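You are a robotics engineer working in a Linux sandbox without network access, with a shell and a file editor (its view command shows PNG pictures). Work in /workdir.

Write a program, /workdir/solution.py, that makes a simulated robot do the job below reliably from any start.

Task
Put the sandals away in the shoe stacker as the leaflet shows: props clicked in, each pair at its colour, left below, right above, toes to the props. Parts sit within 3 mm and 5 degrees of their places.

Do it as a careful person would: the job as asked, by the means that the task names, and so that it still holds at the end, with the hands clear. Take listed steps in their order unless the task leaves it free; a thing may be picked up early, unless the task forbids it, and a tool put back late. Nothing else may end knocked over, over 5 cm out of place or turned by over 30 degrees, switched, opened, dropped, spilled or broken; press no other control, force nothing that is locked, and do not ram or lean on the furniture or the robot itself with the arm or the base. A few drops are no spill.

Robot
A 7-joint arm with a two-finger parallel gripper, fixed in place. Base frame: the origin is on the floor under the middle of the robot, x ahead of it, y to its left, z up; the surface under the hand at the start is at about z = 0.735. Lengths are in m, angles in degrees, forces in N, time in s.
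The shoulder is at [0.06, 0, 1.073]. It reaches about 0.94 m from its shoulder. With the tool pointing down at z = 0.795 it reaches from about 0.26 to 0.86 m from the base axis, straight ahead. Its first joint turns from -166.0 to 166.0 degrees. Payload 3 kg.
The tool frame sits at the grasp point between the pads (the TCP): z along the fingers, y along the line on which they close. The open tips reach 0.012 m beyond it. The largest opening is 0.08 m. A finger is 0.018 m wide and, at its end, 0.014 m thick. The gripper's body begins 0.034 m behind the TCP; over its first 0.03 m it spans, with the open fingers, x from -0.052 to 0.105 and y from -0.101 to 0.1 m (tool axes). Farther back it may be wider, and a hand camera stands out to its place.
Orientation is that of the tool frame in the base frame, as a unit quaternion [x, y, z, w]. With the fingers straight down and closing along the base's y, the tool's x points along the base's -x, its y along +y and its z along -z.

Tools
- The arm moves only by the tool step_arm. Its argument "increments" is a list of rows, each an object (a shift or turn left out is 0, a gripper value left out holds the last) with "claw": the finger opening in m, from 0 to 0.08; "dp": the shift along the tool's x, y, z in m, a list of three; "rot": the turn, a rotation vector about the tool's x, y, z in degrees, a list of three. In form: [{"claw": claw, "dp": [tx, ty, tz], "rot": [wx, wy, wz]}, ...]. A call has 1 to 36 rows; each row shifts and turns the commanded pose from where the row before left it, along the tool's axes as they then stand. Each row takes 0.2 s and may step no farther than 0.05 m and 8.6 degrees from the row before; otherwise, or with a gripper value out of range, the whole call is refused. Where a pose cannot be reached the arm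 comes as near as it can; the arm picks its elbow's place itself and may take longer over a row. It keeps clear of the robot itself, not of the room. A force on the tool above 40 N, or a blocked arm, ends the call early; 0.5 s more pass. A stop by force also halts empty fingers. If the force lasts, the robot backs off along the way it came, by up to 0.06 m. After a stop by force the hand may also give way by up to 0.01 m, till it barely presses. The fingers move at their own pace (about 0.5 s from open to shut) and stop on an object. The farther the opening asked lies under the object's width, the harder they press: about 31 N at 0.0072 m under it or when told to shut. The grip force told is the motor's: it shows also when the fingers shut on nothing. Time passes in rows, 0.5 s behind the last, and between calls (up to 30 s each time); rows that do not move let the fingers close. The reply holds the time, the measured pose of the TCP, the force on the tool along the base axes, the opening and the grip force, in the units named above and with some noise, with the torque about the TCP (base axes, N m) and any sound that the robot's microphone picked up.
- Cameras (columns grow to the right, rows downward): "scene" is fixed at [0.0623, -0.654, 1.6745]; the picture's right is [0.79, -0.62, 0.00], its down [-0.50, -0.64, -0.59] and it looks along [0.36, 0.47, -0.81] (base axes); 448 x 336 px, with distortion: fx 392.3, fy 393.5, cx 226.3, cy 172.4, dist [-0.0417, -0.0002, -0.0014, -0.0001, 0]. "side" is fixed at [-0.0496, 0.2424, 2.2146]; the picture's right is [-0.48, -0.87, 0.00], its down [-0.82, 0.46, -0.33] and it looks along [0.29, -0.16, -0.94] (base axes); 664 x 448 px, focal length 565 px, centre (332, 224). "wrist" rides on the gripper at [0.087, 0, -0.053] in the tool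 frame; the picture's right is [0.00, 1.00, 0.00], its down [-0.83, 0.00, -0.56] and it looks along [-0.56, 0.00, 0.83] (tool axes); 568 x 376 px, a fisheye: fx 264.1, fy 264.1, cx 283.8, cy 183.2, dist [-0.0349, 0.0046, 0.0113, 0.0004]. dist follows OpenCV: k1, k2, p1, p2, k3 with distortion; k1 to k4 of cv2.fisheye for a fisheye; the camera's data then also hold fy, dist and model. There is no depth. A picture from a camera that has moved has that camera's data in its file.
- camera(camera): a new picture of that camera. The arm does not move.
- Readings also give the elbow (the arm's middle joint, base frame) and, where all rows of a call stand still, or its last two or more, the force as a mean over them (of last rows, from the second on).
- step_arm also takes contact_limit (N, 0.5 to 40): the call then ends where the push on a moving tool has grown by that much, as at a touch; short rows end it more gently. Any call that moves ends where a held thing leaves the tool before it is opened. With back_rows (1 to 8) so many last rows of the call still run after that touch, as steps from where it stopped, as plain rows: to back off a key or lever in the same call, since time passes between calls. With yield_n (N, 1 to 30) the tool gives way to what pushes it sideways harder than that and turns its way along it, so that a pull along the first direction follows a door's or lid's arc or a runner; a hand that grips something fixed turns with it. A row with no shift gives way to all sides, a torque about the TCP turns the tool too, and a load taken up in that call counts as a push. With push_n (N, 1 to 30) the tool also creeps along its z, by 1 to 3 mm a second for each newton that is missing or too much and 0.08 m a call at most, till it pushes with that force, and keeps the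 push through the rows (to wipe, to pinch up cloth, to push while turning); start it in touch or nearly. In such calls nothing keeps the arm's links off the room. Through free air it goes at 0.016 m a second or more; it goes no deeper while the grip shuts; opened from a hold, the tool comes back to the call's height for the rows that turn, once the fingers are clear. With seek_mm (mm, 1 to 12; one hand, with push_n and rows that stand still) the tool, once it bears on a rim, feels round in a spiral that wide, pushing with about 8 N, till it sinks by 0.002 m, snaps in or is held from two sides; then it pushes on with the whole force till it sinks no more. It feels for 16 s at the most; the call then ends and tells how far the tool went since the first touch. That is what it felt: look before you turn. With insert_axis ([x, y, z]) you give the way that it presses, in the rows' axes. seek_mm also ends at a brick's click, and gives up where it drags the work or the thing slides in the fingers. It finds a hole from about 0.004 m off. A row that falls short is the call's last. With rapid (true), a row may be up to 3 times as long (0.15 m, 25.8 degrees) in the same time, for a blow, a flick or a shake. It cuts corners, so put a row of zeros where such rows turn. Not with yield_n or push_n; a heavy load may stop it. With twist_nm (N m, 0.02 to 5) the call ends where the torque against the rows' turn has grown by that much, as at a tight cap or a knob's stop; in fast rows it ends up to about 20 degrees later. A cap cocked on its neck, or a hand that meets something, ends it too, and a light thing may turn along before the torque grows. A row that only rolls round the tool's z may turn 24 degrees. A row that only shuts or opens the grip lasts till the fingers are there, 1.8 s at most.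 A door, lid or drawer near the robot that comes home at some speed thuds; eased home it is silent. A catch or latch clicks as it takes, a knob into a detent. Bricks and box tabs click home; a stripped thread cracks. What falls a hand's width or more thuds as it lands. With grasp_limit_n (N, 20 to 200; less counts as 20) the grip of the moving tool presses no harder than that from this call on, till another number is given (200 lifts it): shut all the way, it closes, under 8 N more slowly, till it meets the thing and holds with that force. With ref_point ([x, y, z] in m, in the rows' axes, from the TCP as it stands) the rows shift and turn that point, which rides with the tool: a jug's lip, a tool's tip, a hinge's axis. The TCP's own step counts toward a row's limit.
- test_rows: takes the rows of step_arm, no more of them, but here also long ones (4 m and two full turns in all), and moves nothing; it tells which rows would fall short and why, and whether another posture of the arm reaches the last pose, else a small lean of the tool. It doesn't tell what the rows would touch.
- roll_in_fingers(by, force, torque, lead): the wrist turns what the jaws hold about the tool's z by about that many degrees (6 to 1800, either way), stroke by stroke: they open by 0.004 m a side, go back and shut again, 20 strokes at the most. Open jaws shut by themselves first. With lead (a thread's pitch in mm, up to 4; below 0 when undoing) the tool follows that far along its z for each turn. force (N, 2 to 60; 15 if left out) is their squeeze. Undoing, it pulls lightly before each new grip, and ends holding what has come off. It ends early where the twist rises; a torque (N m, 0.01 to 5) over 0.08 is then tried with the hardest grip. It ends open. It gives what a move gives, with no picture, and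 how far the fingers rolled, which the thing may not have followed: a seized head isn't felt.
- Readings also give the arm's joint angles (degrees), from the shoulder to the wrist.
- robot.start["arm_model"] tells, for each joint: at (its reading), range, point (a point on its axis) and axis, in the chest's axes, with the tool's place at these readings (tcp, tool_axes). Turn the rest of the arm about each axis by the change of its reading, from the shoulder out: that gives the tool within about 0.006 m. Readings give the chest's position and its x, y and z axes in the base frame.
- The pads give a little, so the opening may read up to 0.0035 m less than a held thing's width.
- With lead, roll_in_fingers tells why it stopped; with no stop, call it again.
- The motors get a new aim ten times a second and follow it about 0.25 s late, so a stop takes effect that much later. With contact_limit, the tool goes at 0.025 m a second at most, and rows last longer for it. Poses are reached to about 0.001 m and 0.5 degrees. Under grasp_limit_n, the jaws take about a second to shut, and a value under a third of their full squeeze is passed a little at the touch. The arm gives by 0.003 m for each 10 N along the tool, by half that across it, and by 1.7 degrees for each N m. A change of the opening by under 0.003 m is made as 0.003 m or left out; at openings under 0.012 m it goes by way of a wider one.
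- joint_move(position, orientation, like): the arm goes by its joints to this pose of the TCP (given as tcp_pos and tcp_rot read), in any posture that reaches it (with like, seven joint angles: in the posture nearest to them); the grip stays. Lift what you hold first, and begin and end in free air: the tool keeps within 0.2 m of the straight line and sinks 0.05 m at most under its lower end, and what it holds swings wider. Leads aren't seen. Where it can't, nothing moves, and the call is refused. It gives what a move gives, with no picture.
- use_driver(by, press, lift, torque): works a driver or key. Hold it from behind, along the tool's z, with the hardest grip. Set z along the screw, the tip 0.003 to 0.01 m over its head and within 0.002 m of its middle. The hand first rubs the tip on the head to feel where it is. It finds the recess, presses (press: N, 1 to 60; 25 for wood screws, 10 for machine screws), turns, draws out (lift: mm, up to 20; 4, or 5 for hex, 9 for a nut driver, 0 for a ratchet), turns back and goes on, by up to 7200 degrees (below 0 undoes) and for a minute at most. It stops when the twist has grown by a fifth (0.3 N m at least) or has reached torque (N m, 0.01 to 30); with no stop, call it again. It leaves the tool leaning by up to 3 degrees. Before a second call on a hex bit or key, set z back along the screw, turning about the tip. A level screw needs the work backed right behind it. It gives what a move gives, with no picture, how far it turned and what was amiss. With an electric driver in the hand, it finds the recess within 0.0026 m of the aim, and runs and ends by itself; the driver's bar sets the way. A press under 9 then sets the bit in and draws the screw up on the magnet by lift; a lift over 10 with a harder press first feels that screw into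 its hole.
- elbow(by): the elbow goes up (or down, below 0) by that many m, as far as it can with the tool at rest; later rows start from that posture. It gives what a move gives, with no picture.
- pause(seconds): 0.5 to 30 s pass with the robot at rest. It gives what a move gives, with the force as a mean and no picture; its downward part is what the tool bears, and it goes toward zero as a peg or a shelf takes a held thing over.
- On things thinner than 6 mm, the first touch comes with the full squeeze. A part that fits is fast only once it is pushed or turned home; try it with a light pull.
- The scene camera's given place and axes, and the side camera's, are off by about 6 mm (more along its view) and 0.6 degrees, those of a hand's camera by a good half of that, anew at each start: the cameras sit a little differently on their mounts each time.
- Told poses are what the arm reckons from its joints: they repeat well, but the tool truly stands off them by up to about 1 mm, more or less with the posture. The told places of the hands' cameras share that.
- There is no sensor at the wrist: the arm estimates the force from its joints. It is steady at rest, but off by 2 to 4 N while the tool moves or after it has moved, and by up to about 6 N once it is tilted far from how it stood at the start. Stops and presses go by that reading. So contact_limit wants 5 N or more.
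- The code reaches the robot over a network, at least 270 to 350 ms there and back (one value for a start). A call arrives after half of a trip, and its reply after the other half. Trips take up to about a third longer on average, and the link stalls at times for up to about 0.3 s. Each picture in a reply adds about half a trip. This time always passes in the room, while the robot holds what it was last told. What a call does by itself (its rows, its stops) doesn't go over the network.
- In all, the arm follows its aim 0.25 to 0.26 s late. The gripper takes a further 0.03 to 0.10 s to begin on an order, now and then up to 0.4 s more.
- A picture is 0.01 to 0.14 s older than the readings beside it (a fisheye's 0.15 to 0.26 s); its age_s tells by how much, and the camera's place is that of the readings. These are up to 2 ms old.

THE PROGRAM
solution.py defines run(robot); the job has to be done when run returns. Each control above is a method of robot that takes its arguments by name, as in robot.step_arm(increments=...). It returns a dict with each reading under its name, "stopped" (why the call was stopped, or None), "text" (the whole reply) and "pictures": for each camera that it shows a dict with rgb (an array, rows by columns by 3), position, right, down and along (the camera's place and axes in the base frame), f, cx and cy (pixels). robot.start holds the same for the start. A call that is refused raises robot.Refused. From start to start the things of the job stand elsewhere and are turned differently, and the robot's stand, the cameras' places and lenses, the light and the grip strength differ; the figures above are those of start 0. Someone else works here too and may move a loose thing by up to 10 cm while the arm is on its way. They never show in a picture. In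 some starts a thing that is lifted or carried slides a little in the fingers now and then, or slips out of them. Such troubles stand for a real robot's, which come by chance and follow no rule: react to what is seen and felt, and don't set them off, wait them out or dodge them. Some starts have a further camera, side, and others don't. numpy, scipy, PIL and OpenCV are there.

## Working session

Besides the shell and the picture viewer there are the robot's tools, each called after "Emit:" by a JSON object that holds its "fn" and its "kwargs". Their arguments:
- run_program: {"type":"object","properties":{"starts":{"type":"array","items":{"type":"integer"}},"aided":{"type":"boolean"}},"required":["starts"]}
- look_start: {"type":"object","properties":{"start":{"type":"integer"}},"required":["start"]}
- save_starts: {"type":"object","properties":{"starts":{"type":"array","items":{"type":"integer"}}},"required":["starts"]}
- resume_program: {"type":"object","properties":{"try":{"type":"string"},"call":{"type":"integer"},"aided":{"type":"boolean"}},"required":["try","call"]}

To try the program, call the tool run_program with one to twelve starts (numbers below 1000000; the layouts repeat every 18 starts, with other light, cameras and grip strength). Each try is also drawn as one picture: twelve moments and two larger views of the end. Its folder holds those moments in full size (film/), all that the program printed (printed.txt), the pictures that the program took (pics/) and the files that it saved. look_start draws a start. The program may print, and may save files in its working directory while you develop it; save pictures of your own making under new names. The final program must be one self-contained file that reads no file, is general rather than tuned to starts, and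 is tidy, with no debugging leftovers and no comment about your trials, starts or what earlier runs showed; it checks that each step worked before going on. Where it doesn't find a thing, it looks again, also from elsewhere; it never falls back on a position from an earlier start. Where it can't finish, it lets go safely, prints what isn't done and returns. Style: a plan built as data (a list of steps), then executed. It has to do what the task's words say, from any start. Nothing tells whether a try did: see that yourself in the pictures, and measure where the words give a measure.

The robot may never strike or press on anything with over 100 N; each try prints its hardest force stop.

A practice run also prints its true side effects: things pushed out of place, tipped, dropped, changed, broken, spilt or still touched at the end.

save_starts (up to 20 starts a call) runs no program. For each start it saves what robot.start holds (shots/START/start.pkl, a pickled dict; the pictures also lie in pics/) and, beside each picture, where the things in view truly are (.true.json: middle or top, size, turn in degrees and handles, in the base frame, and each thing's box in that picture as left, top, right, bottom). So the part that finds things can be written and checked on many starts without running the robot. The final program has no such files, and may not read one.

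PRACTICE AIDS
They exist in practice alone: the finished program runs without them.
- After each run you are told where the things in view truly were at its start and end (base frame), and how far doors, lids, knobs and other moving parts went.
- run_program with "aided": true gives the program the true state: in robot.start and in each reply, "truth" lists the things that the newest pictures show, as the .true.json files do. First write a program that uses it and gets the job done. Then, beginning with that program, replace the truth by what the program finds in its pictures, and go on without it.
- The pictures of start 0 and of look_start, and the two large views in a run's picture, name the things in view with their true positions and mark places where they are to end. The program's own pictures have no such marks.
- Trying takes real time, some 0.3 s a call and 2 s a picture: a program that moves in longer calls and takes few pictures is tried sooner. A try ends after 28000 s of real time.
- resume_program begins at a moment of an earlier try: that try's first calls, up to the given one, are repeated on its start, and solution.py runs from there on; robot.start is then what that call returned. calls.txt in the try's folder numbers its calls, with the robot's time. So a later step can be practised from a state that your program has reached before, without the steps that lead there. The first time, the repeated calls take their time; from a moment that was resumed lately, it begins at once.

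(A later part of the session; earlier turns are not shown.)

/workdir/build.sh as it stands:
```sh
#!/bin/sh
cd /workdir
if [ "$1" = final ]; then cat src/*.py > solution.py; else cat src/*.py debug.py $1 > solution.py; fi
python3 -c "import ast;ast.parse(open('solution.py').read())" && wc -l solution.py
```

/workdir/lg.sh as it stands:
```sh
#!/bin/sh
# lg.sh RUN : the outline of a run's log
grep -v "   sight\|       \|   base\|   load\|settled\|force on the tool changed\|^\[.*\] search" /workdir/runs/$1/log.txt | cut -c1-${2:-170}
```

View /workdir/runs/015_start69/film.png

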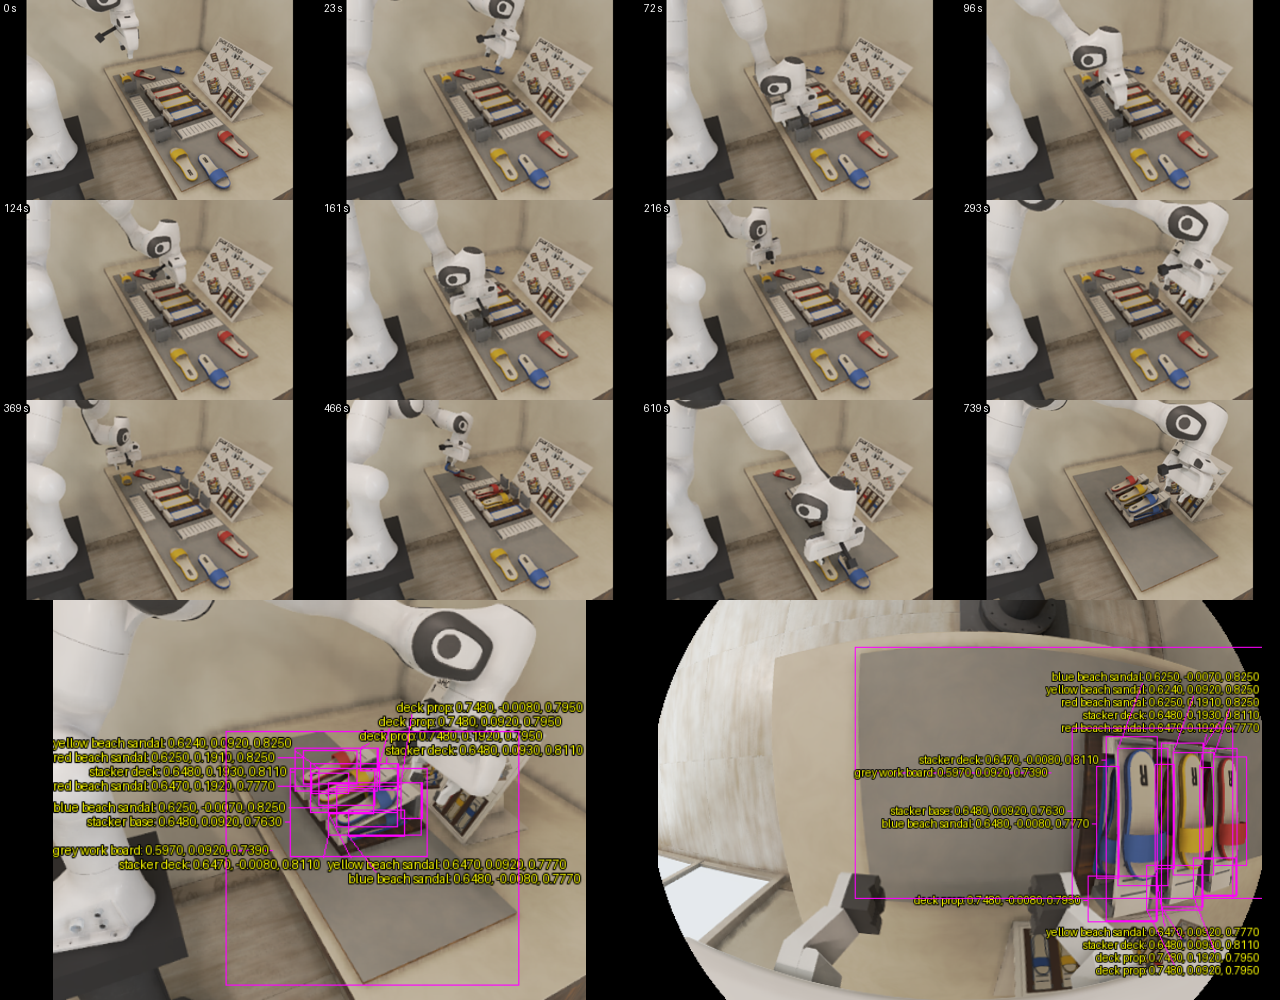

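```bash
cd /workdir; cp -r src src_015; ./build.sh stress.py
```

```text
1614 solution.py
```

Emit:
{"fn": "run_program", "kwargs": {"starts": [72,73,74,75,77,79,80,82,84,86,87,89], "aided": true}}

```text
start 72: the program ran to its end; ended at 1174 s after 623 calls; force stops 0; side effects: none; picture: runs/016_start72/film.png
truly, at the start (base frame, m): red beach sandal middle [0.586, -0.439, 0.763], turned -51.0 degrees; stacker deck middle [0.497, 0.208, 0.753], turned -90.0 degrees; red beach sandal middle [0.489, 0.331, 0.763], turned -87.0 degrees; yellow beach sandal middle [0.334, 0.402, 0.763], turned -98.0 degrees; stacker deck middle [0.317, 0.032, 0.753], turned -180.0 degrees; yellow beach sandal middle [0.32, -0.418, 0.763], turned 118.0 degrees; blue beach sandal middle [0.628, 0.304, 0.763], turned -178.0 degrees; stacker deck middle [0.497, -0.224, 0.753], turned -90.0 degrees; blue beach sandal middle [0.447, -0.366, 0.763], turned 91.0 degrees; deck prop middle [0.317, 0.204, 0.78], turned 0.0 degrees; deck prop middle [0.317, -0.143, 0.78], turned 0.0 degrees; deck prop middle [0.317, -0.218, 0.78], turned 0.0 degrees; stacker base middle [0.497, -0.008, 0.763], turned -90.0 degrees; grey work board middle [0.447, -0.008, 0.739], turned -90.0 degrees
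truly, at the end (base frame, m): red beach sandal middle [0.497, 0.089, 0.777], turned -1.0 degrees; stacker deck middle [0.499, 0.091, 0.811], turned -90.0 degrees; red beach sandal middle [0.477, 0.09, 0.825], turned -2.0 degrees; yellow beach sandal middle [0.497, -0.01, 0.777], turned 0.0 degrees; stacker deck middle [0.499, -0.01, 0.811], turned -90.0 degrees; yellow beach sandal middle [0.475, -0.009, 0.825], turned -1.0 degrees; blue beach sandal middle [0.497, -0.11, 0.777], turned -2.0 degrees; stacker deck middle [0.498, -0.109, 0.812], turned -90.0 degrees; blue beach sandal middle [0.476, -0.109, 0.826], turned 0.0 degrees; deck prop middle [0.599, 0.09, 0.795], turned -91.0 degrees; deck prop middle [0.598, -0.01, 0.795], turned 90.0 degrees; deck prop middle [0.598, -0.11, 0.796], turned 90.0 degrees; stacker base middle [0.498, -0.01, 0.763], turned -90.0 degrees; grey work board middle [0.447, -0.008, 0.739], turned -90.0 degrees
Looking again: it slipped out of the fingers
Looking again: it slipped out of the fingers
Looking again: it slipped out of the fingers
Looking again: it slipped out of the fingers
Looking again: it slipped out of the fingers
Looking again: it slipped out of the fingers
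calls 623 pics 143 time 1173.7

start 73: the program ran to its end; ended at 1309 s after 656 calls; force stops 0; side effects: none; picture: runs/016_start73/film.png
truly, at the start (base frame, m): red beach sandal middle [0.715, 0.174, 0.763], turned -51.0 degrees; stacker deck middle [0.204, 0.569, 0.753], turned -45.0 degrees; red beach sandal middle [0.025, 0.684, 0.763], turned 120.0 degrees; yellow beach sandal middle [-0.013, 0.553, 0.763], turned -47.0 degrees; stacker deck middle [0.202, 0.317, 0.753], turned -135.0 degrees; yellow beach sandal middle [0.493, 0.046, 0.763], turned 133.0 degrees; blue beach sandal middle [0.22, 0.709, 0.763], turned -126.0 degrees; stacker deck middle [0.51, 0.264, 0.753], turned -45.0 degrees; blue beach sandal middle [0.575, 0.128, 0.763], turned 136.0 degrees; deck prop middle [0.08, 0.439, 0.78], turned 45.0 degrees; deck prop middle [0.325, 0.194, 0.78], turned 45.0 degrees; deck prop middle [0.378, 0.141, 0.78], turned 45.0 degrees; stacker base middle [0.357, 0.416, 0.763], turned -45.0 degrees; grey work board middle [0.322, 0.381, 0.739], turned -45.0 degrees; stacker leaflet middle [0.521, 0.61, 0.868], turned -43.0 degrees
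truly, at the end (base frame, m): red beach sandal middle [0.287, 0.484, 0.777], turned 45.0 degrees; stacker deck middle [0.288, 0.487, 0.811], turned -46.0 degrees; red beach sandal middle [0.273, 0.47, 0.825], turned 43.0 degrees; yellow beach sandal middle [0.358, 0.414, 0.777], turned 45.0 degrees; stacker deck middle [0.428, 0.343, 0.811], turned -46.0 degrees; yellow beach sandal middle [0.343, 0.398, 0.825], turned 44.0 degrees; blue beach sandal middle [0.429, 0.345, 0.777], turned 47.0 degrees; stacker deck middle [0.359, 0.414, 0.811], turned -46.0 degrees; blue beach sandal middle [0.411, 0.327, 0.825], turned 43.0 degrees; deck prop middle [0.36, 0.556, 0.795], turned -46.0 degrees; deck prop middle [0.43, 0.484, 0.795], turned 134.0 degrees; deck prop middle [0.5, 0.413, 0.795], turned -46.0 degrees; stacker base middle [0.359, 0.414, 0.763], turned -46.0 degrees; grey work board middle [0.322, 0.381, 0.739], turned -45.0 degrees
Looking again: it slipped out of the fingers
Looking again: it slipped out of the fingers
Looking again: it slipped out of the fingers
Looking again: it slipped out of the fingers
Looking again: it slipped out of the fingers
Looking again: it slipped out of the fingers
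Looking again: the fingers met something at the deck
calls 656 pics 159 time 1308.0

start 74: the program ran to its end; ended at 1298 s after 623 calls; force stops 0; side effects: none; picture: runs/016_start74/film.png
truly, at the start (base frame, m): red beach sandal middle [0.594, -0.42, 0.763], turned -84.0 degrees; stacker deck middle [0.497, 0.208, 0.753], turned -90.0 degrees; red beach sandal middle [0.447, 0.425, 0.763], turned 117.0 degrees; yellow beach sandal middle [0.29, 0.342, 0.763], turned -78.0 degrees; stacker deck middle [0.317, 0.032, 0.753], turned 180.0 degrees; yellow beach sandal middle [0.323, -0.385, 0.763], turned 65.0 degrees; blue beach sandal middle [0.562, 0.35, 0.763], turned -88.0 degrees; stacker deck middle [0.497, -0.224, 0.753], turned -90.0 degrees; blue beach sandal middle [0.447, -0.366, 0.763], turned 91.0 degrees; deck prop middle [0.317, 0.204, 0.78], turned 0.0 degrees; deck prop middle [0.317, -0.143, 0.78], turned 0.0 degrees; deck prop middle [0.317, -0.218, 0.78], turned 0.0 degrees; stacker base middle [0.497, -0.008, 0.763], turned -90.0 degrees; grey work board middle [0.447, -0.008, 0.739], turned -90.0 degrees; stacker leaflet middle [0.74, 0.02, 0.868], turned -92.0 degrees
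truly, at the end (base frame, m): red beach sandal middle [0.496, 0.091, 0.777], turned 0.0 degrees; stacker deck middle [0.497, -0.007, 0.811], turned -90.0 degrees; red beach sandal middle [0.474, 0.091, 0.825], turned 0.0 degrees; yellow beach sandal middle [0.496, -0.008, 0.777], turned 0.0 degrees; stacker deck middle [0.498, 0.092, 0.811], turned -90.0 degrees; yellow beach sandal middle [0.474, -0.008, 0.825], turned -1.0 degrees; blue beach sandal middle [0.496, -0.108, 0.777], turned 0.0 degrees; stacker deck middle [0.497, -0.107, 0.811], turned -90.0 degrees; blue beach sandal middle [0.475, -0.108, 0.825], turned 0.0 degrees; deck prop middle [0.597, 0.092, 0.795], turned -90.0 degrees; deck prop middle [0.597, -0.008, 0.795], turned 90.0 degrees; deck prop middle [0.597, -0.108, 0.795], turned 89.0 degrees; stacker base middle [0.497, -0.008, 0.763], turned -90.0 degrees; grey work board middle [0.447, -0.008, 0.739], turned -90.0 degrees
Looking again: it slipped out of the fingers
Looking again: it slipped out of the fingers
Looking again: it slipped out of the fingers
Looking again: it slipped out of the fingers
Looking again: it slipped out of the fingers
Looking again: it slipped out of the fingers
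calls 623 pics 146 time 1296.9

start 75: the program ran to its end; ended at 1332 s after 711 calls; force stops 0; side effects: none; picture: runs/016_start75/film.png
truly, at the start (base frame, m): red beach sandal middle [0.714, 0.282, 0.763], turned -166.0 degrees; stacker deck middle [0.24, 0.605, 0.753], turned -45.0 degrees; red beach sandal middle [0.078, 0.688, 0.763], turned 131.0 degrees; yellow beach sandal middle [0.011, 0.563, 0.763], turned -74.0 degrees; stacker deck middle [0.237, 0.353, 0.753], turned -135.0 degrees; yellow beach sandal middle [0.535, 0.088, 0.763], turned 129.0 degrees; blue beach sandal middle [0.185, 0.751, 0.763], turned -43.0 degrees; stacker deck middle [0.545, 0.299, 0.753], turned -45.0 degrees; blue beach sandal middle [0.61, 0.163, 0.763], turned 136.0 degrees; deck prop middle [0.115, 0.474, 0.78], turned 45.0 degrees; deck prop middle [0.361, 0.229, 0.78], turned 45.0 degrees; deck prop middle [0.414, 0.176, 0.78], turned 45.0 degrees; stacker base middle [0.392, 0.452, 0.763], turned -45.0 degrees; grey work board middle [0.357, 0.416, 0.739], turned -45.0 degrees; stacker leaflet middle [0.57, 0.616, 0.868], turned -45.0 degrees
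truly, at the end (base frame, m): red beach sandal middle [0.321, 0.521, 0.777], turned 44.0 degrees; stacker deck middle [0.323, 0.522, 0.811], turned -45.0 degrees; red beach sandal middle [0.306, 0.506, 0.825], turned 45.0 degrees; yellow beach sandal middle [0.391, 0.452, 0.777], turned 45.0 degrees; stacker deck middle [0.394, 0.452, 0.811], turned -45.0 degrees; yellow beach sandal middle [0.376, 0.435, 0.825], turned 45.0 degrees; blue beach sandal middle [0.464, 0.38, 0.777], turned 43.0 degrees; stacker deck middle [0.464, 0.381, 0.811], turned -45.0 degrees; blue beach sandal middle [0.448, 0.365, 0.825], turned 46.0 degrees; deck prop middle [0.393, 0.593, 0.795], turned -45.0 degrees; deck prop middle [0.464, 0.523, 0.795], turned -46.0 degrees; deck prop middle [0.534, 0.452, 0.795], turned 135.0 degrees; stacker base middle [0.393, 0.452, 0.763], turned -45.0 degrees; grey work board middle [0.357, 0.417, 0.739], turned -45.0 degrees
Looking again: it slipped out of the fingers
Looking again: it slipped out of the fingers
Looking again: the hand cannot get at the prop
Looking again: it slipped out of the fingers
Looking again: it slipped out of the fingers
Looking again: it slipped out of the fingers
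Looking again: it slipped out of the fingers
Looking again: it slipped out of the fingers
calls 711 pics 165 time 1330.9

start 77: the program ran to its end; ended at 620 s after 300 calls; force stops 0; side effects: none; picture: runs/016_start77/film.png
truly, at the start (base frame, m): red beach sandal middle [0.62, -0.324, 0.763], turned -99.0 degrees; stacker deck middle [0.547, 0.258, 0.753], turned -90.0 degrees; red beach sandal middle [0.486, 0.37, 0.763], turned 32.0 degrees; yellow beach sandal middle [0.34, 0.462, 0.763], turned 96.0 degrees; stacker deck middle [0.366, 0.098, 0.753], turned 5.0 degrees; yellow beach sandal middle [0.398, -0.35, 0.763], turned 82.0 degrees; blue beach sandal middle [0.627, 0.381, 0.763], turned 90.0 degrees; stacker deck middle [0.547, -0.174, 0.753], turned -90.0 degrees; blue beach sandal middle [0.497, -0.316, 0.763], turned 91.0 degrees; deck prop middle [0.367, 0.254, 0.78], turned 0.0 degrees; deck prop middle [0.367, -0.093, 0.78], turned 0.0 degrees; deck prop middle [0.367, -0.168, 0.78], turned 0.0 degrees; stacker base middle [0.547, 0.042, 0.763], turned -90.0 degrees; grey work board middle [0.497, 0.042, 0.739], turned -90.0 degrees; stacker leaflet middle [0.837, 0.057, 0.868], turned -79.0 degrees
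truly, at the end (base frame, m): red beach sandal middle [0.62, -0.324, 0.763], turned -99.0 degrees; stacker deck middle [0.547, 0.258, 0.753], turned -90.0 degrees; red beach sandal middle [0.486, 0.37, 0.763], turned 32.0 degrees; yellow beach sandal middle [0.34, 0.462, 0.763], turned 96.0 degrees; stacker deck middle [0.366, 0.098, 0.753], turned 5.0 degrees; yellow beach sandal middle [0.398, -0.35, 0.763], turned 82.0 degrees; blue beach sandal middle [0.627, 0.381, 0.763], turned 90.0 degrees; stacker deck middle [0.547, -0.174, 0.753], turned -90.0 degrees; blue beach sandal middle [0.497, -0.316, 0.763], turned 91.0 degrees; deck prop middle [0.372, 0.266, 0.751], turned 180.0 degrees; deck prop middle [0.647, 0.042, 0.795], turned 90.0 degrees; deck prop middle [0.367, -0.168, 0.78], turned 0.0 degrees; grey work board middle [0.497, 0.042, 0.739], turned -90.0 degrees; stacker base middle [0.547, 0.042, 0.763], turned -90.0 degrees
Looking again: it slipped out of the fingers
Looking again: it slipped out of the fingers
Looking again: it slipped out of the fingers
Looking again: it slipped out of the fingers
Not done: the prop in the red bay
Not done: the prop in the blue bay
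Not done: the left yellow sandal in the yellow bay
Not done: the left red sandal in the red bay
Not done: the left blue sandal in the blue bay
Not done: the deck in the yellow bay
Not done: the deck in the red bay
Not done: the deck in the blue bay
Not done: the right yellow sandal in the yellow bay
Not done: the right red sandal in the red bay
Not done: the right blue sandal in the blue bay
calls 300 pics 69 time 620.2

start 79: the program ran to its end; ended at 1658 s after 732 calls; force stops 0; side effects: none; picture: runs/016_start79/film.png
truly, at the start (base frame, m): red beach sandal middle [0.612, -0.266, 0.763], turned 94.0 degrees; stacker deck middle [0.547, 0.308, 0.753], turned -90.0 degrees; red beach sandal middle [0.503, 0.527, 0.763], turned 101.0 degrees; yellow beach sandal middle [0.39, 0.533, 0.763], turned 81.0 degrees; stacker deck middle [0.371, 0.158, 0.753], turned -7.0 degrees; yellow beach sandal middle [0.382, -0.266, 0.763], turned 88.0 degrees; blue beach sandal middle [0.612, 0.45, 0.763], turned -88.0 degrees; stacker deck middle [0.547, -0.124, 0.753], turned -90.0 degrees; blue beach sandal middle [0.497, -0.266, 0.763], turned 91.0 degrees; deck prop middle [0.367, 0.304, 0.78], turned 0.0 degrees; deck prop middle [0.367, -0.043, 0.78], turned 0.0 degrees; deck prop middle [0.367, -0.118, 0.78], turned 0.0 degrees; stacker base middle [0.547, 0.092, 0.763], turned -90.0 degrees; grey work board middle [0.497, 0.092, 0.739], turned -90.0 degrees; stacker leaflet middle [0.834, 0.057, 0.868], turned -90.0 degrees
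truly, at the end (base frame, m): red beach sandal middle [0.545, 0.192, 0.777], turned 0.0 degrees; stacker deck middle [0.547, 0.093, 0.811], turned -90.0 degrees; red beach sandal middle [0.509, 0.294, 0.757], turned 20.0 degrees; yellow beach sandal middle [0.546, 0.092, 0.777], turned 0.0 degrees; stacker deck middle [0.548, 0.191, 0.811], turned -90.0 degrees; yellow beach sandal middle [0.524, 0.091, 0.825], turned 1.0 degrees; blue beach sandal middle [0.546, -0.008, 0.777], turned 0.0 degrees; stacker deck middle [0.547, -0.008, 0.811], turned -90.0 degrees; blue beach sandal middle [0.497, -0.266, 0.763], turned 91.0 degrees; deck prop middle [0.647, 0.192, 0.795], turned -91.0 degrees; deck prop middle [0.647, 0.092, 0.795], turned -90.0 degrees; deck prop middle [0.647, -0.008, 0.795], turned 90.0 degrees
Looking again: it slipped out of the fingers
Looking again: it slipped out of the fingers
Looking again: it slipped out of the fingers
Looking again: it slipped out of the fingers
Looking again: no right red sandal is to be seen
Looking again: no right red sandal is to be seen
Looking again: no right red sandal is to be seen
Looking again: no right red sandal is to be seen
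Looking again: no right red sandal is to be seen
Looking again: no right red sandal is to be seen
Not done: the right red sandal in the red bay
Not done: the right blue sandal in the blue bay
calls 732 pics 201 time 1658.2

start 80: the program ran to its end; ended at 786 s after 425 calls; force stops 0; side effects: none; picture: runs/016_start80/film.png
truly, at the start (base frame, m): red beach sandal middle [0.762, 0.316, 0.763], turned 139.0 degrees; stacker deck middle [0.31, 0.675, 0.753], turned -45.0 degrees; red beach sandal middle [0.175, 0.741, 0.763], turned -42.0 degrees; yellow beach sandal middle [0.056, 0.663, 0.763], turned 108.0 degrees; stacker deck middle [0.308, 0.424, 0.753], turned -135.0 degrees; yellow beach sandal middle [0.617, 0.126, 0.763], turned -44.0 degrees; blue beach sandal middle [0.256, 0.821, 0.763], turned -43.0 degrees; stacker deck middle [0.616, 0.37, 0.753], turned -45.0 degrees; blue beach sandal middle [0.703, 0.221, 0.763], turned 117.0 degrees; deck prop middle [0.186, 0.545, 0.78], turned 45.0 degrees; deck prop middle [0.431, 0.3, 0.78], turned 45.0 degrees; deck prop middle [0.484, 0.247, 0.78], turned 45.0 degrees; grey work board middle [0.428, 0.487, 0.739], turned -45.0 degrees; stacker base middle [0.463, 0.523, 0.763], turned -45.0 degrees
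truly, at the end (base frame, m): red beach sandal middle [0.395, 0.591, 0.777], turned 45.0 degrees; stacker deck middle [0.395, 0.592, 0.811], turned -45.0 degrees; red beach sandal middle [0.379, 0.576, 0.825], turned 46.0 degrees; yellow beach sandal middle [0.466, 0.521, 0.777], turned 44.0 degrees; stacker deck middle [0.465, 0.522, 0.811], turned -46.0 degrees; yellow beach sandal middle [0.449, 0.505, 0.825], turned 45.0 degrees; blue beach sandal middle [0.535, 0.449, 0.777], turned 44.0 degrees; stacker deck middle [0.536, 0.45, 0.811], turned -45.0 degrees; blue beach sandal middle [0.519, 0.435, 0.825], turned 45.0 degrees; deck prop middle [0.466, 0.663, 0.795], turned -45.0 degrees; deck prop middle [0.536, 0.592, 0.795], turned -45.0 degrees; deck prop middle [0.606, 0.521, 0.795], turned 134.0 degrees; stacker base middle [0.465, 0.521, 0.763], turned -45.0 degrees; grey work board middle [0.428, 0.487, 0.739], turned -45.0 degrees
Looking again: it slipped out of the fingers
Looking again: it slipped out of the fingers
Looking again: it slipped out of the fingers
calls 425 pics 100 time 785.6

start 82: the program ran to its end; ended at 661 s after 305 calls; force stops 0; side effects: none; picture: runs/016_start82/film.png
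truly, at the start (base frame, m): red beach sandal middle [0.666, 0.248, 0.763], turned 130.0 degrees; stacker deck middle [0.204, 0.64, 0.753], turned -45.0 degrees; red beach sandal middle [0.069, 0.705, 0.763], turned -42.0 degrees; yellow beach sandal middle [-0.013, 0.623, 0.763], turned -47.0 degrees; stacker deck middle [0.202, 0.388, 0.753], turned -135.0 degrees; yellow beach sandal middle [0.559, 0.098, 0.763], turned -41.0 degrees; blue beach sandal middle [0.222, 0.845, 0.759], turned -23.0 degrees; stacker deck middle [0.51, 0.334, 0.753], turned -45.0 degrees; blue beach sandal middle [0.575, 0.199, 0.763], turned 136.0 degrees; deck prop middle [0.08, 0.51, 0.78], turned 45.0 degrees; deck prop middle [0.325, 0.264, 0.78], turned 45.0 degrees; deck prop middle [0.378, 0.211, 0.78], turned 45.0 degrees
truly, at the end (base frame, m): red beach sandal middle [0.666, 0.248, 0.763], turned 130.0 degrees; stacker deck middle [0.204, 0.64, 0.753], turned -45.0 degrees; red beach sandal middle [0.069, 0.705, 0.763], turned -42.0 degrees; yellow beach sandal middle [-0.013, 0.623, 0.763], turned -47.0 degrees; stacker deck middle [0.202, 0.388, 0.753], turned -135.0 degrees; yellow beach sandal middle [0.559, 0.098, 0.763], turned -41.0 degrees; blue beach sandal middle [0.222, 0.845, 0.759], turned -23.0 degrees; stacker deck middle [0.51, 0.334, 0.753], turned -45.0 degrees; blue beach sandal middle [0.575, 0.199, 0.763], turned 136.0 degrees; deck prop middle [0.357, 0.629, 0.795], turned -45.0 degrees; deck prop middle [0.428, 0.558, 0.795], turned 135.0 degrees; deck prop middle [0.378, 0.211, 0.78], turned 45.0 degrees; stacker base middle [0.357, 0.488, 0.763], turned -45.0 degrees; grey work board middle [0.322, 0.452, 0.739], turned -45.0 degrees; stacker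 leaflet middle [0.598, 0.612, 0.868], turned -41.0 degrees
Looking again: it slipped out of the fingers
Looking again: it slipped out of the fingers
Looking again: it slipped out of the fingers
Looking again: it slipped out of the fingers
Not done: the prop in the blue bay
Not done: the left yellow sandal in the yellow bay
Not done: the left red sandal in the red bay
Not done: the left blue sandal in the blue bay
Not done: the deck in the yellow bay
Not done: the deck in the red bay
Not done: the deck in the blue bay
Not done: the right yellow sandal in the yellow bay
Not done: the right red sandal in the red bay
Not done: the right blue sandal in the blue bay
calls 305 pics 71 time 660.5

start 84: the program ran to its end; ended at 1263 s after 673 calls; force stops 0; side effects: none; picture: runs/016_start84/film.png
truly, at the start (base frame, m): red beach sandal middle [0.723, 0.338, 0.763], turned -167.0 degrees; stacker deck middle [0.24, 0.675, 0.753], turned -45.0 degrees; red beach sandal middle [0.104, 0.741, 0.763], turned -42.0 degrees; yellow beach sandal middle [0.022, 0.659, 0.763], turned -47.0 degrees; stacker deck middle [0.237, 0.424, 0.753], turned -135.0 degrees; yellow beach sandal middle [0.529, 0.153, 0.763], turned 133.0 degrees; blue beach sandal middle [0.185, 0.821, 0.763], turned -43.0 degrees; stacker deck middle [0.545, 0.37, 0.753], turned -45.0 degrees; blue beach sandal middle [0.61, 0.234, 0.763], turned 136.0 degrees; deck prop middle [0.115, 0.545, 0.78], turned 45.0 degrees; deck prop middle [0.361, 0.3, 0.78], turned 45.0 degrees; deck prop middle [0.414, 0.247, 0.78], turned 45.0 degrees
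truly, at the end (base frame, m): red beach sandal middle [0.326, 0.591, 0.777], turned 45.0 degrees; stacker deck middle [0.326, 0.591, 0.811], turned -46.0 degrees; red beach sandal middle [0.309, 0.576, 0.825], turned 45.0 degrees; yellow beach sandal middle [0.394, 0.519, 0.777], turned 44.0 degrees; stacker deck middle [0.396, 0.521, 0.811], turned -46.0 degrees; yellow beach sandal middle [0.379, 0.504, 0.825], turned 45.0 degrees; blue beach sandal middle [0.466, 0.449, 0.777], turned 45.0 degrees; stacker deck middle [0.465, 0.449, 0.811], turned -46.0 degrees; blue beach sandal middle [0.449, 0.433, 0.825], turned 45.0 degrees; deck prop middle [0.397, 0.662, 0.795], turned -46.0 degrees; deck prop middle [0.467, 0.59, 0.795], turned 134.0 degrees; deck prop middle [0.537, 0.519, 0.795], turned 134.0 degrees; stacker base middle [0.396, 0.52, 0.763], turned -46.0 degrees; grey work board middle [0.357, 0.487, 0.739], turned -45.0 degrees
Looking again: it slipped out of the fingers
Looking again: it slipped out of the fingers
Looking again: it slipped out of the fingers
Looking again: it slipped out of the fingers
Looking again: it slipped out of the fingers
Looking again: it slipped out of the fingers
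Looking again: it slipped out of the fingers
calls 673 pics 158 time 1262.3

start 86: the program ran to its end; ended at 1210 s after 643 calls; force stops 0; side effects: none; picture: runs/016_start86/film.png
truly, at the start (base frame, m): red beach sandal middle [0.692, 0.316, 0.763], turned 139.0 degrees; stacker deck middle [0.24, 0.675, 0.753], turned -45.0 degrees; red beach sandal middle [0.104, 0.741, 0.763], turned -42.0 degrees; yellow beach sandal middle [0.054, 0.635, 0.763], turned 137.0 degrees; stacker deck middle [0.237, 0.424, 0.753], turned -135.0 degrees; yellow beach sandal middle [0.529, 0.153, 0.763], turned 133.0 degrees; blue beach sandal middle [0.256, 0.812, 0.763], turned -136.0 degrees; stacker deck middle [0.545, 0.37, 0.753], turned -45.0 degrees; blue beach sandal middle [0.61, 0.234, 0.763], turned 136.0 degrees; deck prop middle [0.115, 0.545, 0.78], turned 45.0 degrees; deck prop middle [0.361, 0.3, 0.78], turned 45.0 degrees; deck prop middle [0.414, 0.247, 0.78], turned 45.0 degrees
truly, at the end (base frame, m): red beach sandal middle [0.323, 0.591, 0.777], turned 44.0 degrees; stacker deck middle [0.324, 0.592, 0.811], turned -45.0 degrees; red beach sandal middle [0.308, 0.577, 0.825], turned 44.0 degrees; yellow beach sandal middle [0.393, 0.52, 0.777], turned 44.0 degrees; stacker deck middle [0.394, 0.522, 0.811], turned -45.0 degrees; yellow beach sandal middle [0.379, 0.503, 0.825], turned 44.0 degrees; blue beach sandal middle [0.464, 0.45, 0.777], turned 44.0 degrees; stacker deck middle [0.464, 0.45, 0.811], turned -46.0 degrees; blue beach sandal middle [0.448, 0.435, 0.825], turned 43.0 degrees; deck prop middle [0.395, 0.663, 0.795], turned -45.0 degrees; deck prop middle [0.465, 0.591, 0.795], turned -46.0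 degrees; deck prop middle [0.535, 0.52, 0.795], turned -45.0 degrees; stacker base middle [0.394, 0.521, 0.763], turned -45.0 degrees; grey work board middle [0.357, 0.487, 0.739], turned -45.0 degrees
Looking again: it slipped out of the fingers
Looking again: it slipped out of the fingers
Looking again: it slipped out of the fingers
Looking again: it slipped out of the fingers
Looking again: it slipped out of the fingers
Looking again: it slipped out of the fingers
calls 643 pics 148 time 1209.4

start 87: the program ran to its end; ended at 1695 s after 718 calls; force stops 0; side effects: none; picture: runs/016_start87/film.png
truly, at the start (base frame, m): red beach sandal middle [0.712, -0.266, 0.763], turned 94.0 degrees; stacker deck middle [0.647, 0.308, 0.753], turned -90.0 degrees; red beach sandal middle [0.603, 0.438, 0.763], turned 122.0 degrees; yellow beach sandal middle [0.482, 0.45, 0.763], turned -92.0 degrees; stacker deck middle [0.467, 0.132, 0.753], turned 180.0 degrees; yellow beach sandal middle [0.482, -0.266, 0.763], turned 88.0 degrees; blue beach sandal middle [0.808, 0.436, 0.76], turned -45.0 degrees; stacker deck middle [0.647, -0.124, 0.753], turned -90.0 degrees; blue beach sandal middle [0.561, -0.339, 0.763], turned -92.0 degrees; deck prop middle [0.467, 0.304, 0.78], turned 0.0 degrees; deck prop middle [0.467, -0.043, 0.78], turned 0.0 degrees; deck prop middle [0.467, -0.118, 0.78], turned 0.0 degrees; grey work board middle [0.597, 0.092, 0.739], turned -90.0 degrees; stacker base middle [0.647, 0.092, 0.763], turned -90.0 degrees
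truly, at the end (base frame, m): red beach sandal middle [0.646, 0.193, 0.777], turned 0.0 degrees; stacker deck middle [0.647, 0.308, 0.753], turned -90.0 degrees; red beach sandal middle [0.603, 0.438, 0.763], turned 122.0 degrees; yellow beach sandal middle [0.646, 0.091, 0.777], turned -2.0 degrees; stacker deck middle [0.467, 0.132, 0.753], turned 180.0 degrees; yellow beach sandal middle [0.482, -0.266, 0.763], turned 88.0 degrees; blue beach sandal middle [0.569, 0.403, 0.771], turned 143.0 degrees; stacker deck middle [0.647, -0.124, 0.753], turned -90.0 degrees; blue beach sandal middle [0.561, -0.339, 0.763], turned -92.0 degrees; deck prop middle [0.747, 0.193, 0.795], turned -90.0 degrees; deck prop middle [0.748, 0.093, 0.795], turned -90.0 degrees; deck prop middle [0.748, -0.007, 0.795], turned 90.0 degrees
Looking again: it slipped out of the fingers
Looking again: it slipped out of the fingers
Looking again: it slipped out of the fingers
Looking again: it slipped out of the fingers
Looking again: it slipped out of the fingers
Looking again: no left blue sandal is to be seen
Looking again: no left blue sandal is to be seen
Looking again: no left blue sandal is to be seen
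Looking again: no left blue sandal is to be seen
Looking again: no left blue sandal is to be seen
Looking again: no left blue sandal is to be seen
Not done: the left blue sandal in the blue bay
Not done: the deck in the yellow bay
Not done: the deck in the red bay
Not done: the deck in the blue bay
Not done: the right yellow sandal in the yellow bay
Not done: the right red sandal in the red bay
Not done: the right blue sandal in the blue bay
calls 718 pics 197 time 1694.8

start 89: the program ran to its end; ended at 1419 s after 693 calls; force stops 0; side effects: none; picture: runs/016_start89/film.png
truly, at the start (base frame, m): red beach sandal middle [0.78, 0.165, 0.763], turned 123.0 degrees; stacker deck middle [0.275, 0.569, 0.753], turned -45.0 degrees; red beach sandal middle [0.151, 0.647, 0.763], turned -97.0 degrees; yellow beach sandal middle [0.012, 0.57, 0.763], turned -23.0 degrees; stacker deck middle [0.272, 0.317, 0.753], turned -135.0 degrees; yellow beach sandal middle [0.564, 0.024, 0.763], turned 168.0 degrees; blue beach sandal middle [0.299, 0.773, 0.76], turned -168.0 degrees; stacker deck middle [0.581, 0.264, 0.753], turned -45.0 degrees; blue beach sandal middle [0.645, 0.128, 0.763], turned 136.0 degrees; deck prop middle [0.151, 0.439, 0.78], turned 45.0 degrees; deck prop middle [0.396, 0.194, 0.78], turned 45.0 degrees; deck prop middle [0.449, 0.141, 0.78], turned 45.0 degrees; grey work board middle [0.392, 0.381, 0.739], turned -45.0 degrees; stacker base middle [0.428, 0.416, 0.763], turned -45.0 degrees
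truly, at the end (base frame, m): red beach sandal middle [0.357, 0.486, 0.777], turned 43.0 degrees; stacker deck middle [0.277, 0.569, 0.753], turned -44.0 degrees; red beach sandal middle [0.161, 0.646, 0.763], turned 46.0 degrees; yellow beach sandal middle [0.427, 0.416, 0.777], turned 45.0 degrees; stacker deck middle [0.41, 0.188, 0.753], turned 45.0 degrees; yellow beach sandal middle [0.564, 0.024, 0.763], turned 168.0 degrees; blue beach sandal middle [0.499, 0.345, 0.777], turned 43.0 degrees; stacker deck middle [0.581, 0.264, 0.753], turned -45.0 degrees; blue beach sandal middle [0.645, 0.128, 0.763], turned 136.0 degrees; deck prop middle [0.428, 0.558, 0.795], turned -45.0 degrees; deck prop middle [0.499, 0.487, 0.795], turned 135.0 degrees; deck prop middle [0.569, 0.417, 0.795], turned 135.0 degrees; stacker base middle [0.428, 0.417, 0.763], turned -45.0 degrees; grey work board middle [0.393, 0.381, 0.739], turned -45.0 degrees; stacker leaflet middle [0.605, 0.618, 0.868], turned -51.0 degrees
Looking again: it slipped out of the fingers
Looking again: it slipped out of the fingers
Looking again: it slipped out of the fingers
Looking again: the left blue sandal is not where it was
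Looking again: it slipped out of the fingers
Looking again: the hand cannot get at the deck
Looking again: it slipped out of the fingers
Looking again: the left yellow sandal is not where it was
Looking again: the hand cannot get at the left red sandal
Looking again: it slipped out of the fingers
Not done: the deck in the yellow bay
Not done: the deck in the red bay
Not done: the deck in the blue bay
Not done: the right yellow sandal in the yellow bay
Not done: the right red sandal in the red bay
Not done: the right blue sandal in the blue bay
calls 693 pics 167 time 1418.3
```

```bash
cd /workdir; ./lg.sh 016_start77 200 | tail -60; echo; ./lg.sh 016_start82 200 | tail -50
```

```text
[  0 p0   0.0] SURVEY
[  4 p1   4.9] find_base True (array([546.7,  37.5, 757.5,   0. ,   0. ,   0. ]), 'err [-0.3 -4.5  0.5] yaw 0.0 tilt 0.0/0') 0.4s
[ 28 p9  40.9] calibrate True [1.29, 0.05, 3.9, -0.13, 0.18, 0.09] [547.5  41.1 758.    0.    0.    0. ] err [ 0.5 -0.9  1. ] yaw 0.0 tilt 0.0/0
[ 28 p9  40.9] colours True [104.  103.   93.1] {'red': 100, 'yellow': 0, 'blue': -100}
[ 28 p9  40.9] board True [-49.2   0.5 -14.5  -0.   -0.   -0. ] [193.4  -4.4 -21.6  11.   -0.    0. ]
[ 28 p9  40.9] STEP prop yellow
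[ 28 p9  40.9]  approach prop [-179.  -135.2  -15.4  -90.2   -0.4    0.1] grip [  0.   0.  52.  -0. -12.   0.] 80 strain 0.4
[ 36 p10  73.1]  picked [ 0.4 -0.3 -0.7 -0.1 -0.4  0. ] w 69.6 f 26.8 [  1.   8. -14. 163.  46.  18.  32.]
[ 41 p12  80.5]  lined up [-3.7 -0.2 18.5 -0.1 -0.1  0.1] [  8.  32.  -4. 109.   3.  50.   2.]
[ 43 p12  86.7]    >> step_arm ['heard: snap'] F [-5.7, 1.5, 27.0]
[ 43 p12  86.7]  click True True [ 0.4  0.  -1.2  0.1 -0.2  0.1]
[ 47 p13  91.5]  INSPECT prop yellow True [0. 0. 0. 0. 0. 0.]
[ 47 p13  91.5] STEP prop red
[ 47 p13  91.5]  approach prop [-178.8  211.9  -15.2   89.4    0.1   -0.1] grip [ 0.  0. 58. -0.  0.  0.] 80 strain 0.3
[ 55 p14 106.4]  picked [-1.   0.1 -0.7  0.  -0.1  0. ] w 69.6 f 26.6 [ 25.  12.  12. 155. -13.  14. -41.]
[ 56 p14 106.4] DROP prop row 20 of 21 [101. 100.  50.  -0.   0.   0.]
[ 57 p14 111.8] TROUBLE <run_path>.Trouble: it slipped out of the fingers [647.1 141.8 865.6   0.2  -0.1  -0.3] w 79.6
[ 61 p14 118.3] SURVEY
[ 94 p25 168.2] TILTED deck prop 102 [ 65.5 105.9  15. ] -87.0 [0.757, 0.79]
[ 94 p25 168.2] STEP prop red
[ 94 p25 168.2] stopover prop (array([ -7.8,   0. ,  58.6, 180. , -78.8,   0. ]), array([-149.1,  225.6,  -14.6,   -0.1,   -0. ,   -0. ])) 2.8s
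[ 94 p25 168.2]  approach prop [103.6 106.5  24.    3.   77.7  -0.8] grip [ -7.8   0.   58.6 180.  -78.8   0. ] 80 strain 9.9
[102 p26 201.8]  picked [-0.3  0.1  0.8  0.1 -0.   0. ] w 69.6 f 27.1 [ 32.  33. -19. 136. -19. -12.  35.]
[110 p27 219.4] STEP prop red
[110 p27 219.4]  approach prop [-149.1  225.6  -14.6   -0.1   -0.    -0. ] grip [ 0.  0. 58. -0.  0.  0.] 80 strain 0.2
[119 p28 239.2]  picked [ 0.5  0.1 -0.7 -0.2 -0.4  0.2] w 69.6 f 27.4 [ 19.  16.  16. 150. -18.  15.  52.]
[120 p28 239.2] DROP prop row 6 of 17 [-98.5 199.7  51.1   0.    0.4   0.2]
[121 p28 241.9] TROUBLE <run_path>.Trouble: it slipped out of the fingers [474.4 227.8 866.3   0.3   0.3   0.1] w 79.6
[125 p28 248.5] SURVEY
[158 p39 298.2] TILTED deck prop 90 [-178.5  205.8   -7. ] 90.0 [0.743, 0.759]
[158 p39 298.2] STEP prop red
[158 p39 298.2] stopover prop (array([ 7.8,  1.6, 32. , -0. , -0. , 90. ]), array([-137.2,  225.4,   -6.8,   -0. ,   90. ,   -0. ])) 6.5s
[158 p39 298.2]  approach prop [-139.4  204.4   -6.8    0.2   89.4    0.6] grip [ 7.8  1.6 32.  -0.  -0.  90. ] 80 strain 5.4
[166 p40 333.6]  picked [-0.3  0.1 -0.6  0.2  0.1  0.1] w 63.4 f 26.8 [ 20.  22.  14. 146. -40.  22. -18.]
[173 p41 343.9] STEP prop red
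[173 p41 343.9] stopover prop (array([ -7.8,   0. ,  58.6, 180. , -78.8,   0. ]), array([-149.2,  225.4,  -14.6,   -0. ,   -0. ,   -0. ])) 2.3s
[173 p41 343.9]  approach prop [-137.2  225.4   -6.8   -0.    90.    -0. ] grip [ -7.8   0.   58.6 180.  -78.8   0. ] 80 strain 9.8
[181 p42 360.7]  picked [-0.2  0.2  0.8 -0.1 -0.1 -0.3] w 69.6 f 27.3 [ 43.  22.  -9. 149. -77.   4. 112.]
[189 p43 380.3] STEP prop red
[189 p43 380.3]  approach prop [-149.2  225.4  -14.6   -0.    -0.    -0. ] grip [ 0.  0. 58. -0.  0.  0.] 80 strain 0.2
[198 p44 401.4]  picked [ 0.1  0.8  0.5  0.1 -0.  -0. ] w 69.6 f 27.1 [ 28.  15.   8. 150.  -8.  15.  44.]
[199 p44 401.4] DROP prop row 12 of 17 [ 50.8 125.1  51.2   0.1   0.1   0.1]
[200 p44 405.4] TROUBLE <run_path>.Trouble: it slipped out of the fingers [623.4 153.8 867.8  -0.    0.    0.5] w 79.6
[204 p44 411.9] SURVEY
[237 p55 461.6] TILTED deck prop 90 [97.6 94.7 20. ] -121.0 [0.77, 0.786]
[237 p55 461.6] STEP prop red
[237 p55 461.6] stopover prop (array([  7.4,   0. ,  22.9,  -0. , -67.5,   0. ]), array([-211. ,  225.6,   -6.8,  179.9,   90. ,    0. ])) 4.8s
[237 p55 461.6]  approach prop [ 66.9 112.8  21.  149.6  89.5  -0.2] grip [  7.4   0.   22.9  -0.  -67.5   0. ] 80 strain 6.3
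[245 p56 498.2]  picked [ 0.1  0.1  0.2 -0.2 -0.1  0.2] w 69.4 f 26.4 [ 11.  33.   1. 121. -57.  18. -84.]
[246 p56 498.2] DROP prop row 6 of 24 [ 67.6 113.  124.  149.3  88.9   0.2]
[247 p56 501.1]    >> step_arm ['heard: thud'] F [1.1, -1.1, 1.2]
[247 p56 501.1] TROUBLE <run_path>.Trouble: it slipped out of the fingers [609.4 152.6 889.  152.3 -21.5   0. ] w 80.0
[251 p56 506.9] SURVEY
[285 p67 562.6] TILTED deck prop 90 [97.6 97.8 20. ] -120.0 [0.77, 0.786]
[285 p67 562.6] STEP prop red
[285 p67 562.6] stopover prop (array([  7.4,   0. ,  22.9,  -0. , -67.5,   0. ]), array([-173.9,  262.6,   -6.8,   89.9,   90. ,    0. ])) 13.0s
[285 p67 562.6]  approach prop [ 66.1 115.6  21.  150.1  89.6  -0.1] grip [  7.4   0.   22.9  -0.  -67.5   0. ] 80 strain 6.3
[293 p68 608.2]  picked [-0.2  0.2 -0.1  0.3  0.2 -0.2] w 69.4 f 26.7 [ 15.  33.  -2. 121. -59.  17. -81.]
[300 p69 620.2] END cpu 133

[ 56 p14 116.4]  picked [-0.5 -0.7 -0.4 -0.1  0.   0.4] w 69.4 f 45.0 [ 78.  23.   8. 134.  -8.  23. -42.]
[ 58 p14 119.3]    >> step_arm ['stopped in row 9: the held thing left the tool; the commanded pose is now the measured one'] F [-0.6, 0.1, 0.6]
[ 59 p14 121.2] TROUBLE <run_path>.Trouble: it slipped out of the fingers [163.8 546.2 865.5 108.6  -0.    0.4] w 0.0
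[ 63 p14 127.8] SURVEY
[ 96 p25 180.6] TILTED blue beach sandal 5 [157.7 348.4   1. ] -23.0 [0.733, 0.786]
[ 96 p25 180.6] TILTED deck prop 90 [-195.2  206.3   20. ] 37.0 [0.743, 0.813]
[ 96 p25 180.6] STEP prop red
[ 96 p25 180.6] stopover prop (array([-0. , -0.8, 56.8, 90. , 22.5,  0. ]), array([-173.9,  200.1,  -14.4,   60. ,    0. ,    0. ])) 2.7s
[ 96 p25 180.6]  approach prop [-156.7  201.8   20.8   29.5    0.   -89.9] grip [-0.  -0.8 56.8 90.  22.5  0. ] 33.1 strain 6.6
[104 p26 216.6]  picked [-0.8  0.  -1.3 -0.1 -0.2 -0.2] w 15.5 f 44.9 [ 100.   31.    7.  138. -108.   67.  -12.]
[111 p27 228.7] STEP prop red
[111 p27 228.7]  approach prop [-173.9  200.1  -14.4   60.     0.     0. ] grip [ 0.  0. 58. -0.  0.  0.] 80 strain 0.2
[119 p28 244.1]  picked [ 0.1 -1.1  1.2 -0.1 -0.2 -0.2] w 69.5 f 45.2 [ 77.  23.   8. 136.  -9.  22. -12.]
[120 p28 244.1] DROP prop row 8 of 18 [-91.4 170.   67.1  41.8   0.2  -0.1]
[121 p28 247.4] TROUBLE <run_path>.Trouble: it slipped out of the fingers [199.4 554.4 883.9  80.3   0.2  -0.1] w 79.6
[125 p28 254.1] SURVEY
[158 p39 306.4] TILTED blue beach sandal 5 [157.7 348.3   1. ] -23.0 [0.733, 0.786]
[158 p39 306.4] STEP prop red
[158 p39 306.4]  approach prop [-111.8  175.   -14.5 -131.5   -0.2   -0.2] grip [ 0.  0. 58. -0.  0.  0.] 80 strain 0.2
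[167 p40 340.3]  picked [ 0.7  0.4 -0.2 -0.1 -0.   0.4] w 69.4 f 45.3 [  67.   27.   12.  129.  -12.   25. -186.]
[169 p40 342.8]    >> step_arm ['stopped in row 6: the held thing left the tool; the commanded pose is now the measured one'] F [-0.7, -0.1, -0.4]
[170 p40 344.6] TROUBLE <run_path>.Trouble: it slipped out of the fingers [154.  530.3 882.5 -86.1  -0.4   0.3] w 0.0
[174 p40 351.1] SURVEY
[208 p51 409.6] TILTED blue beach sandal 5 [157.7 348.3   1. ] -23.0 [0.733, 0.786]
[208 p51 409.6] TILTED deck prop 90 [-140.1  241.6    5. ] 51.0 [0.743, 0.782]
[208 p51 409.6] STEP prop red
[208 p51 409.6] stopover prop (array([ 7.8,  1.6, 32. , -0. , -0. , 90. ]), array([ 51.1, 362. ,  -6.6,  90. ,  90. ,   0. ])) 22.4s
[208 p51 409.6]  approach prop [-134.6  204.6    5.   -83.8   69.7   20.3] grip [ 7.8  1.6 32.  -0.  -0.  90. ] 80 strain 5.5
[216 p52 455.8]  picked [-0.6 -0.4 -0.1  0.1  0.1  0.1] w 63.2 f 44.9 [ 95.  32.  -8. 129.  -8.  12.  44.]
[217 p52 455.8] DROP prop row 22 of 36 [ 10.2 311.3  70.2  27.9  82.5   7.5]
[218 p52 462.0] TROUBLE <run_path>.Trouble: it slipped out of the fingers [137.7 691.6 837.4 169.2  -4.9   0.3] w 80.1
[222 p52 468.8] SURVEY
[255 p63 524.1] TILTED blue beach sandal 5 [157.6 348.3   1. ] -23.0 [0.733, 0.786]
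[255 p63 524.1] TILTED deck prop 81 [-31.9 284.7  16. ] 161.0 [0.741, 0.806]
[255 p63 524.1] STEP prop red
[255 p63 524.1] stopover prop (array([ 7.8,  1.6, 32. , -0. , -0. , 90. ]), array([ 51.1, 362. ,  -6.6,  90. ,  90. ,   0. ])) 33.4s
[255 p63 524.1]  approach prop [  0.4 304.4  10.7  25.9  52.6  35.9] grip [ 7.8  1.6 32.  -0.  -0.  90. ] 80 strain 5.7
[263 p64 572.2]  picked [-0.1  0.8  0.3  0.   0.1  0.3] w 63.2 f 45.0 [ 64.  52.  18.  86.  13.  53. -98.]
[270 p65 586.8] STEP prop red
[270 p65 586.8] stopover prop (array([  7.8,   0. ,  58.6,  -0. , -78.8,   0. ]), array([-174.1, -124.9,  -14.5,  150. ,    0. ,   -0. ])) 4.2s
[270 p65 586.8]  approach prop [ 51.1 362.   -6.6  90.   90.    0. ] grip [  7.8   0.   58.6  -0.  -78.8   0. ] 80 strain 8.3
[278 p66 606.0]  picked [-0.5  0.   0.9 -0.2  0.1  0.1] w 69.4 f 45.3 [ 75.  58.   6.  79.   6.  38. -62.]
[285 p67 621.0] STEP prop red
[285 p67 621.0]  approach prop [-174.1 -124.9  -14.5  150.     0.    -0. ] grip [ 0.  0. 58. -0.  0.  0.] 80 strain 0.4
[294 p68 641.2]  picked [-0.6 -0.4 -1.3  0.   0.2 -0.1] w 69.4 f 45.5 [ 68.  11. -18. 158.  19.  11.  17.]
[299 p70 649.1]  lined up [ 0.2  0.1 18.3  0.1 -0.4  0.1] [ 77.  43. -14.  92.  14.  45.  11.]
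[301 p70 655.5]    >> step_arm ['heard: snap'] F [-2.8, -8.6, 25.3]
[301 p70 655.5]  click True True [ 0.7  0.6 -0.7  0.  -0.   0.1]
[305 p71 660.5]  INSPECT prop red True [ 0. -0.  0.  0.  0. -0.]
[305 p71 660.5] END cpu 160
```

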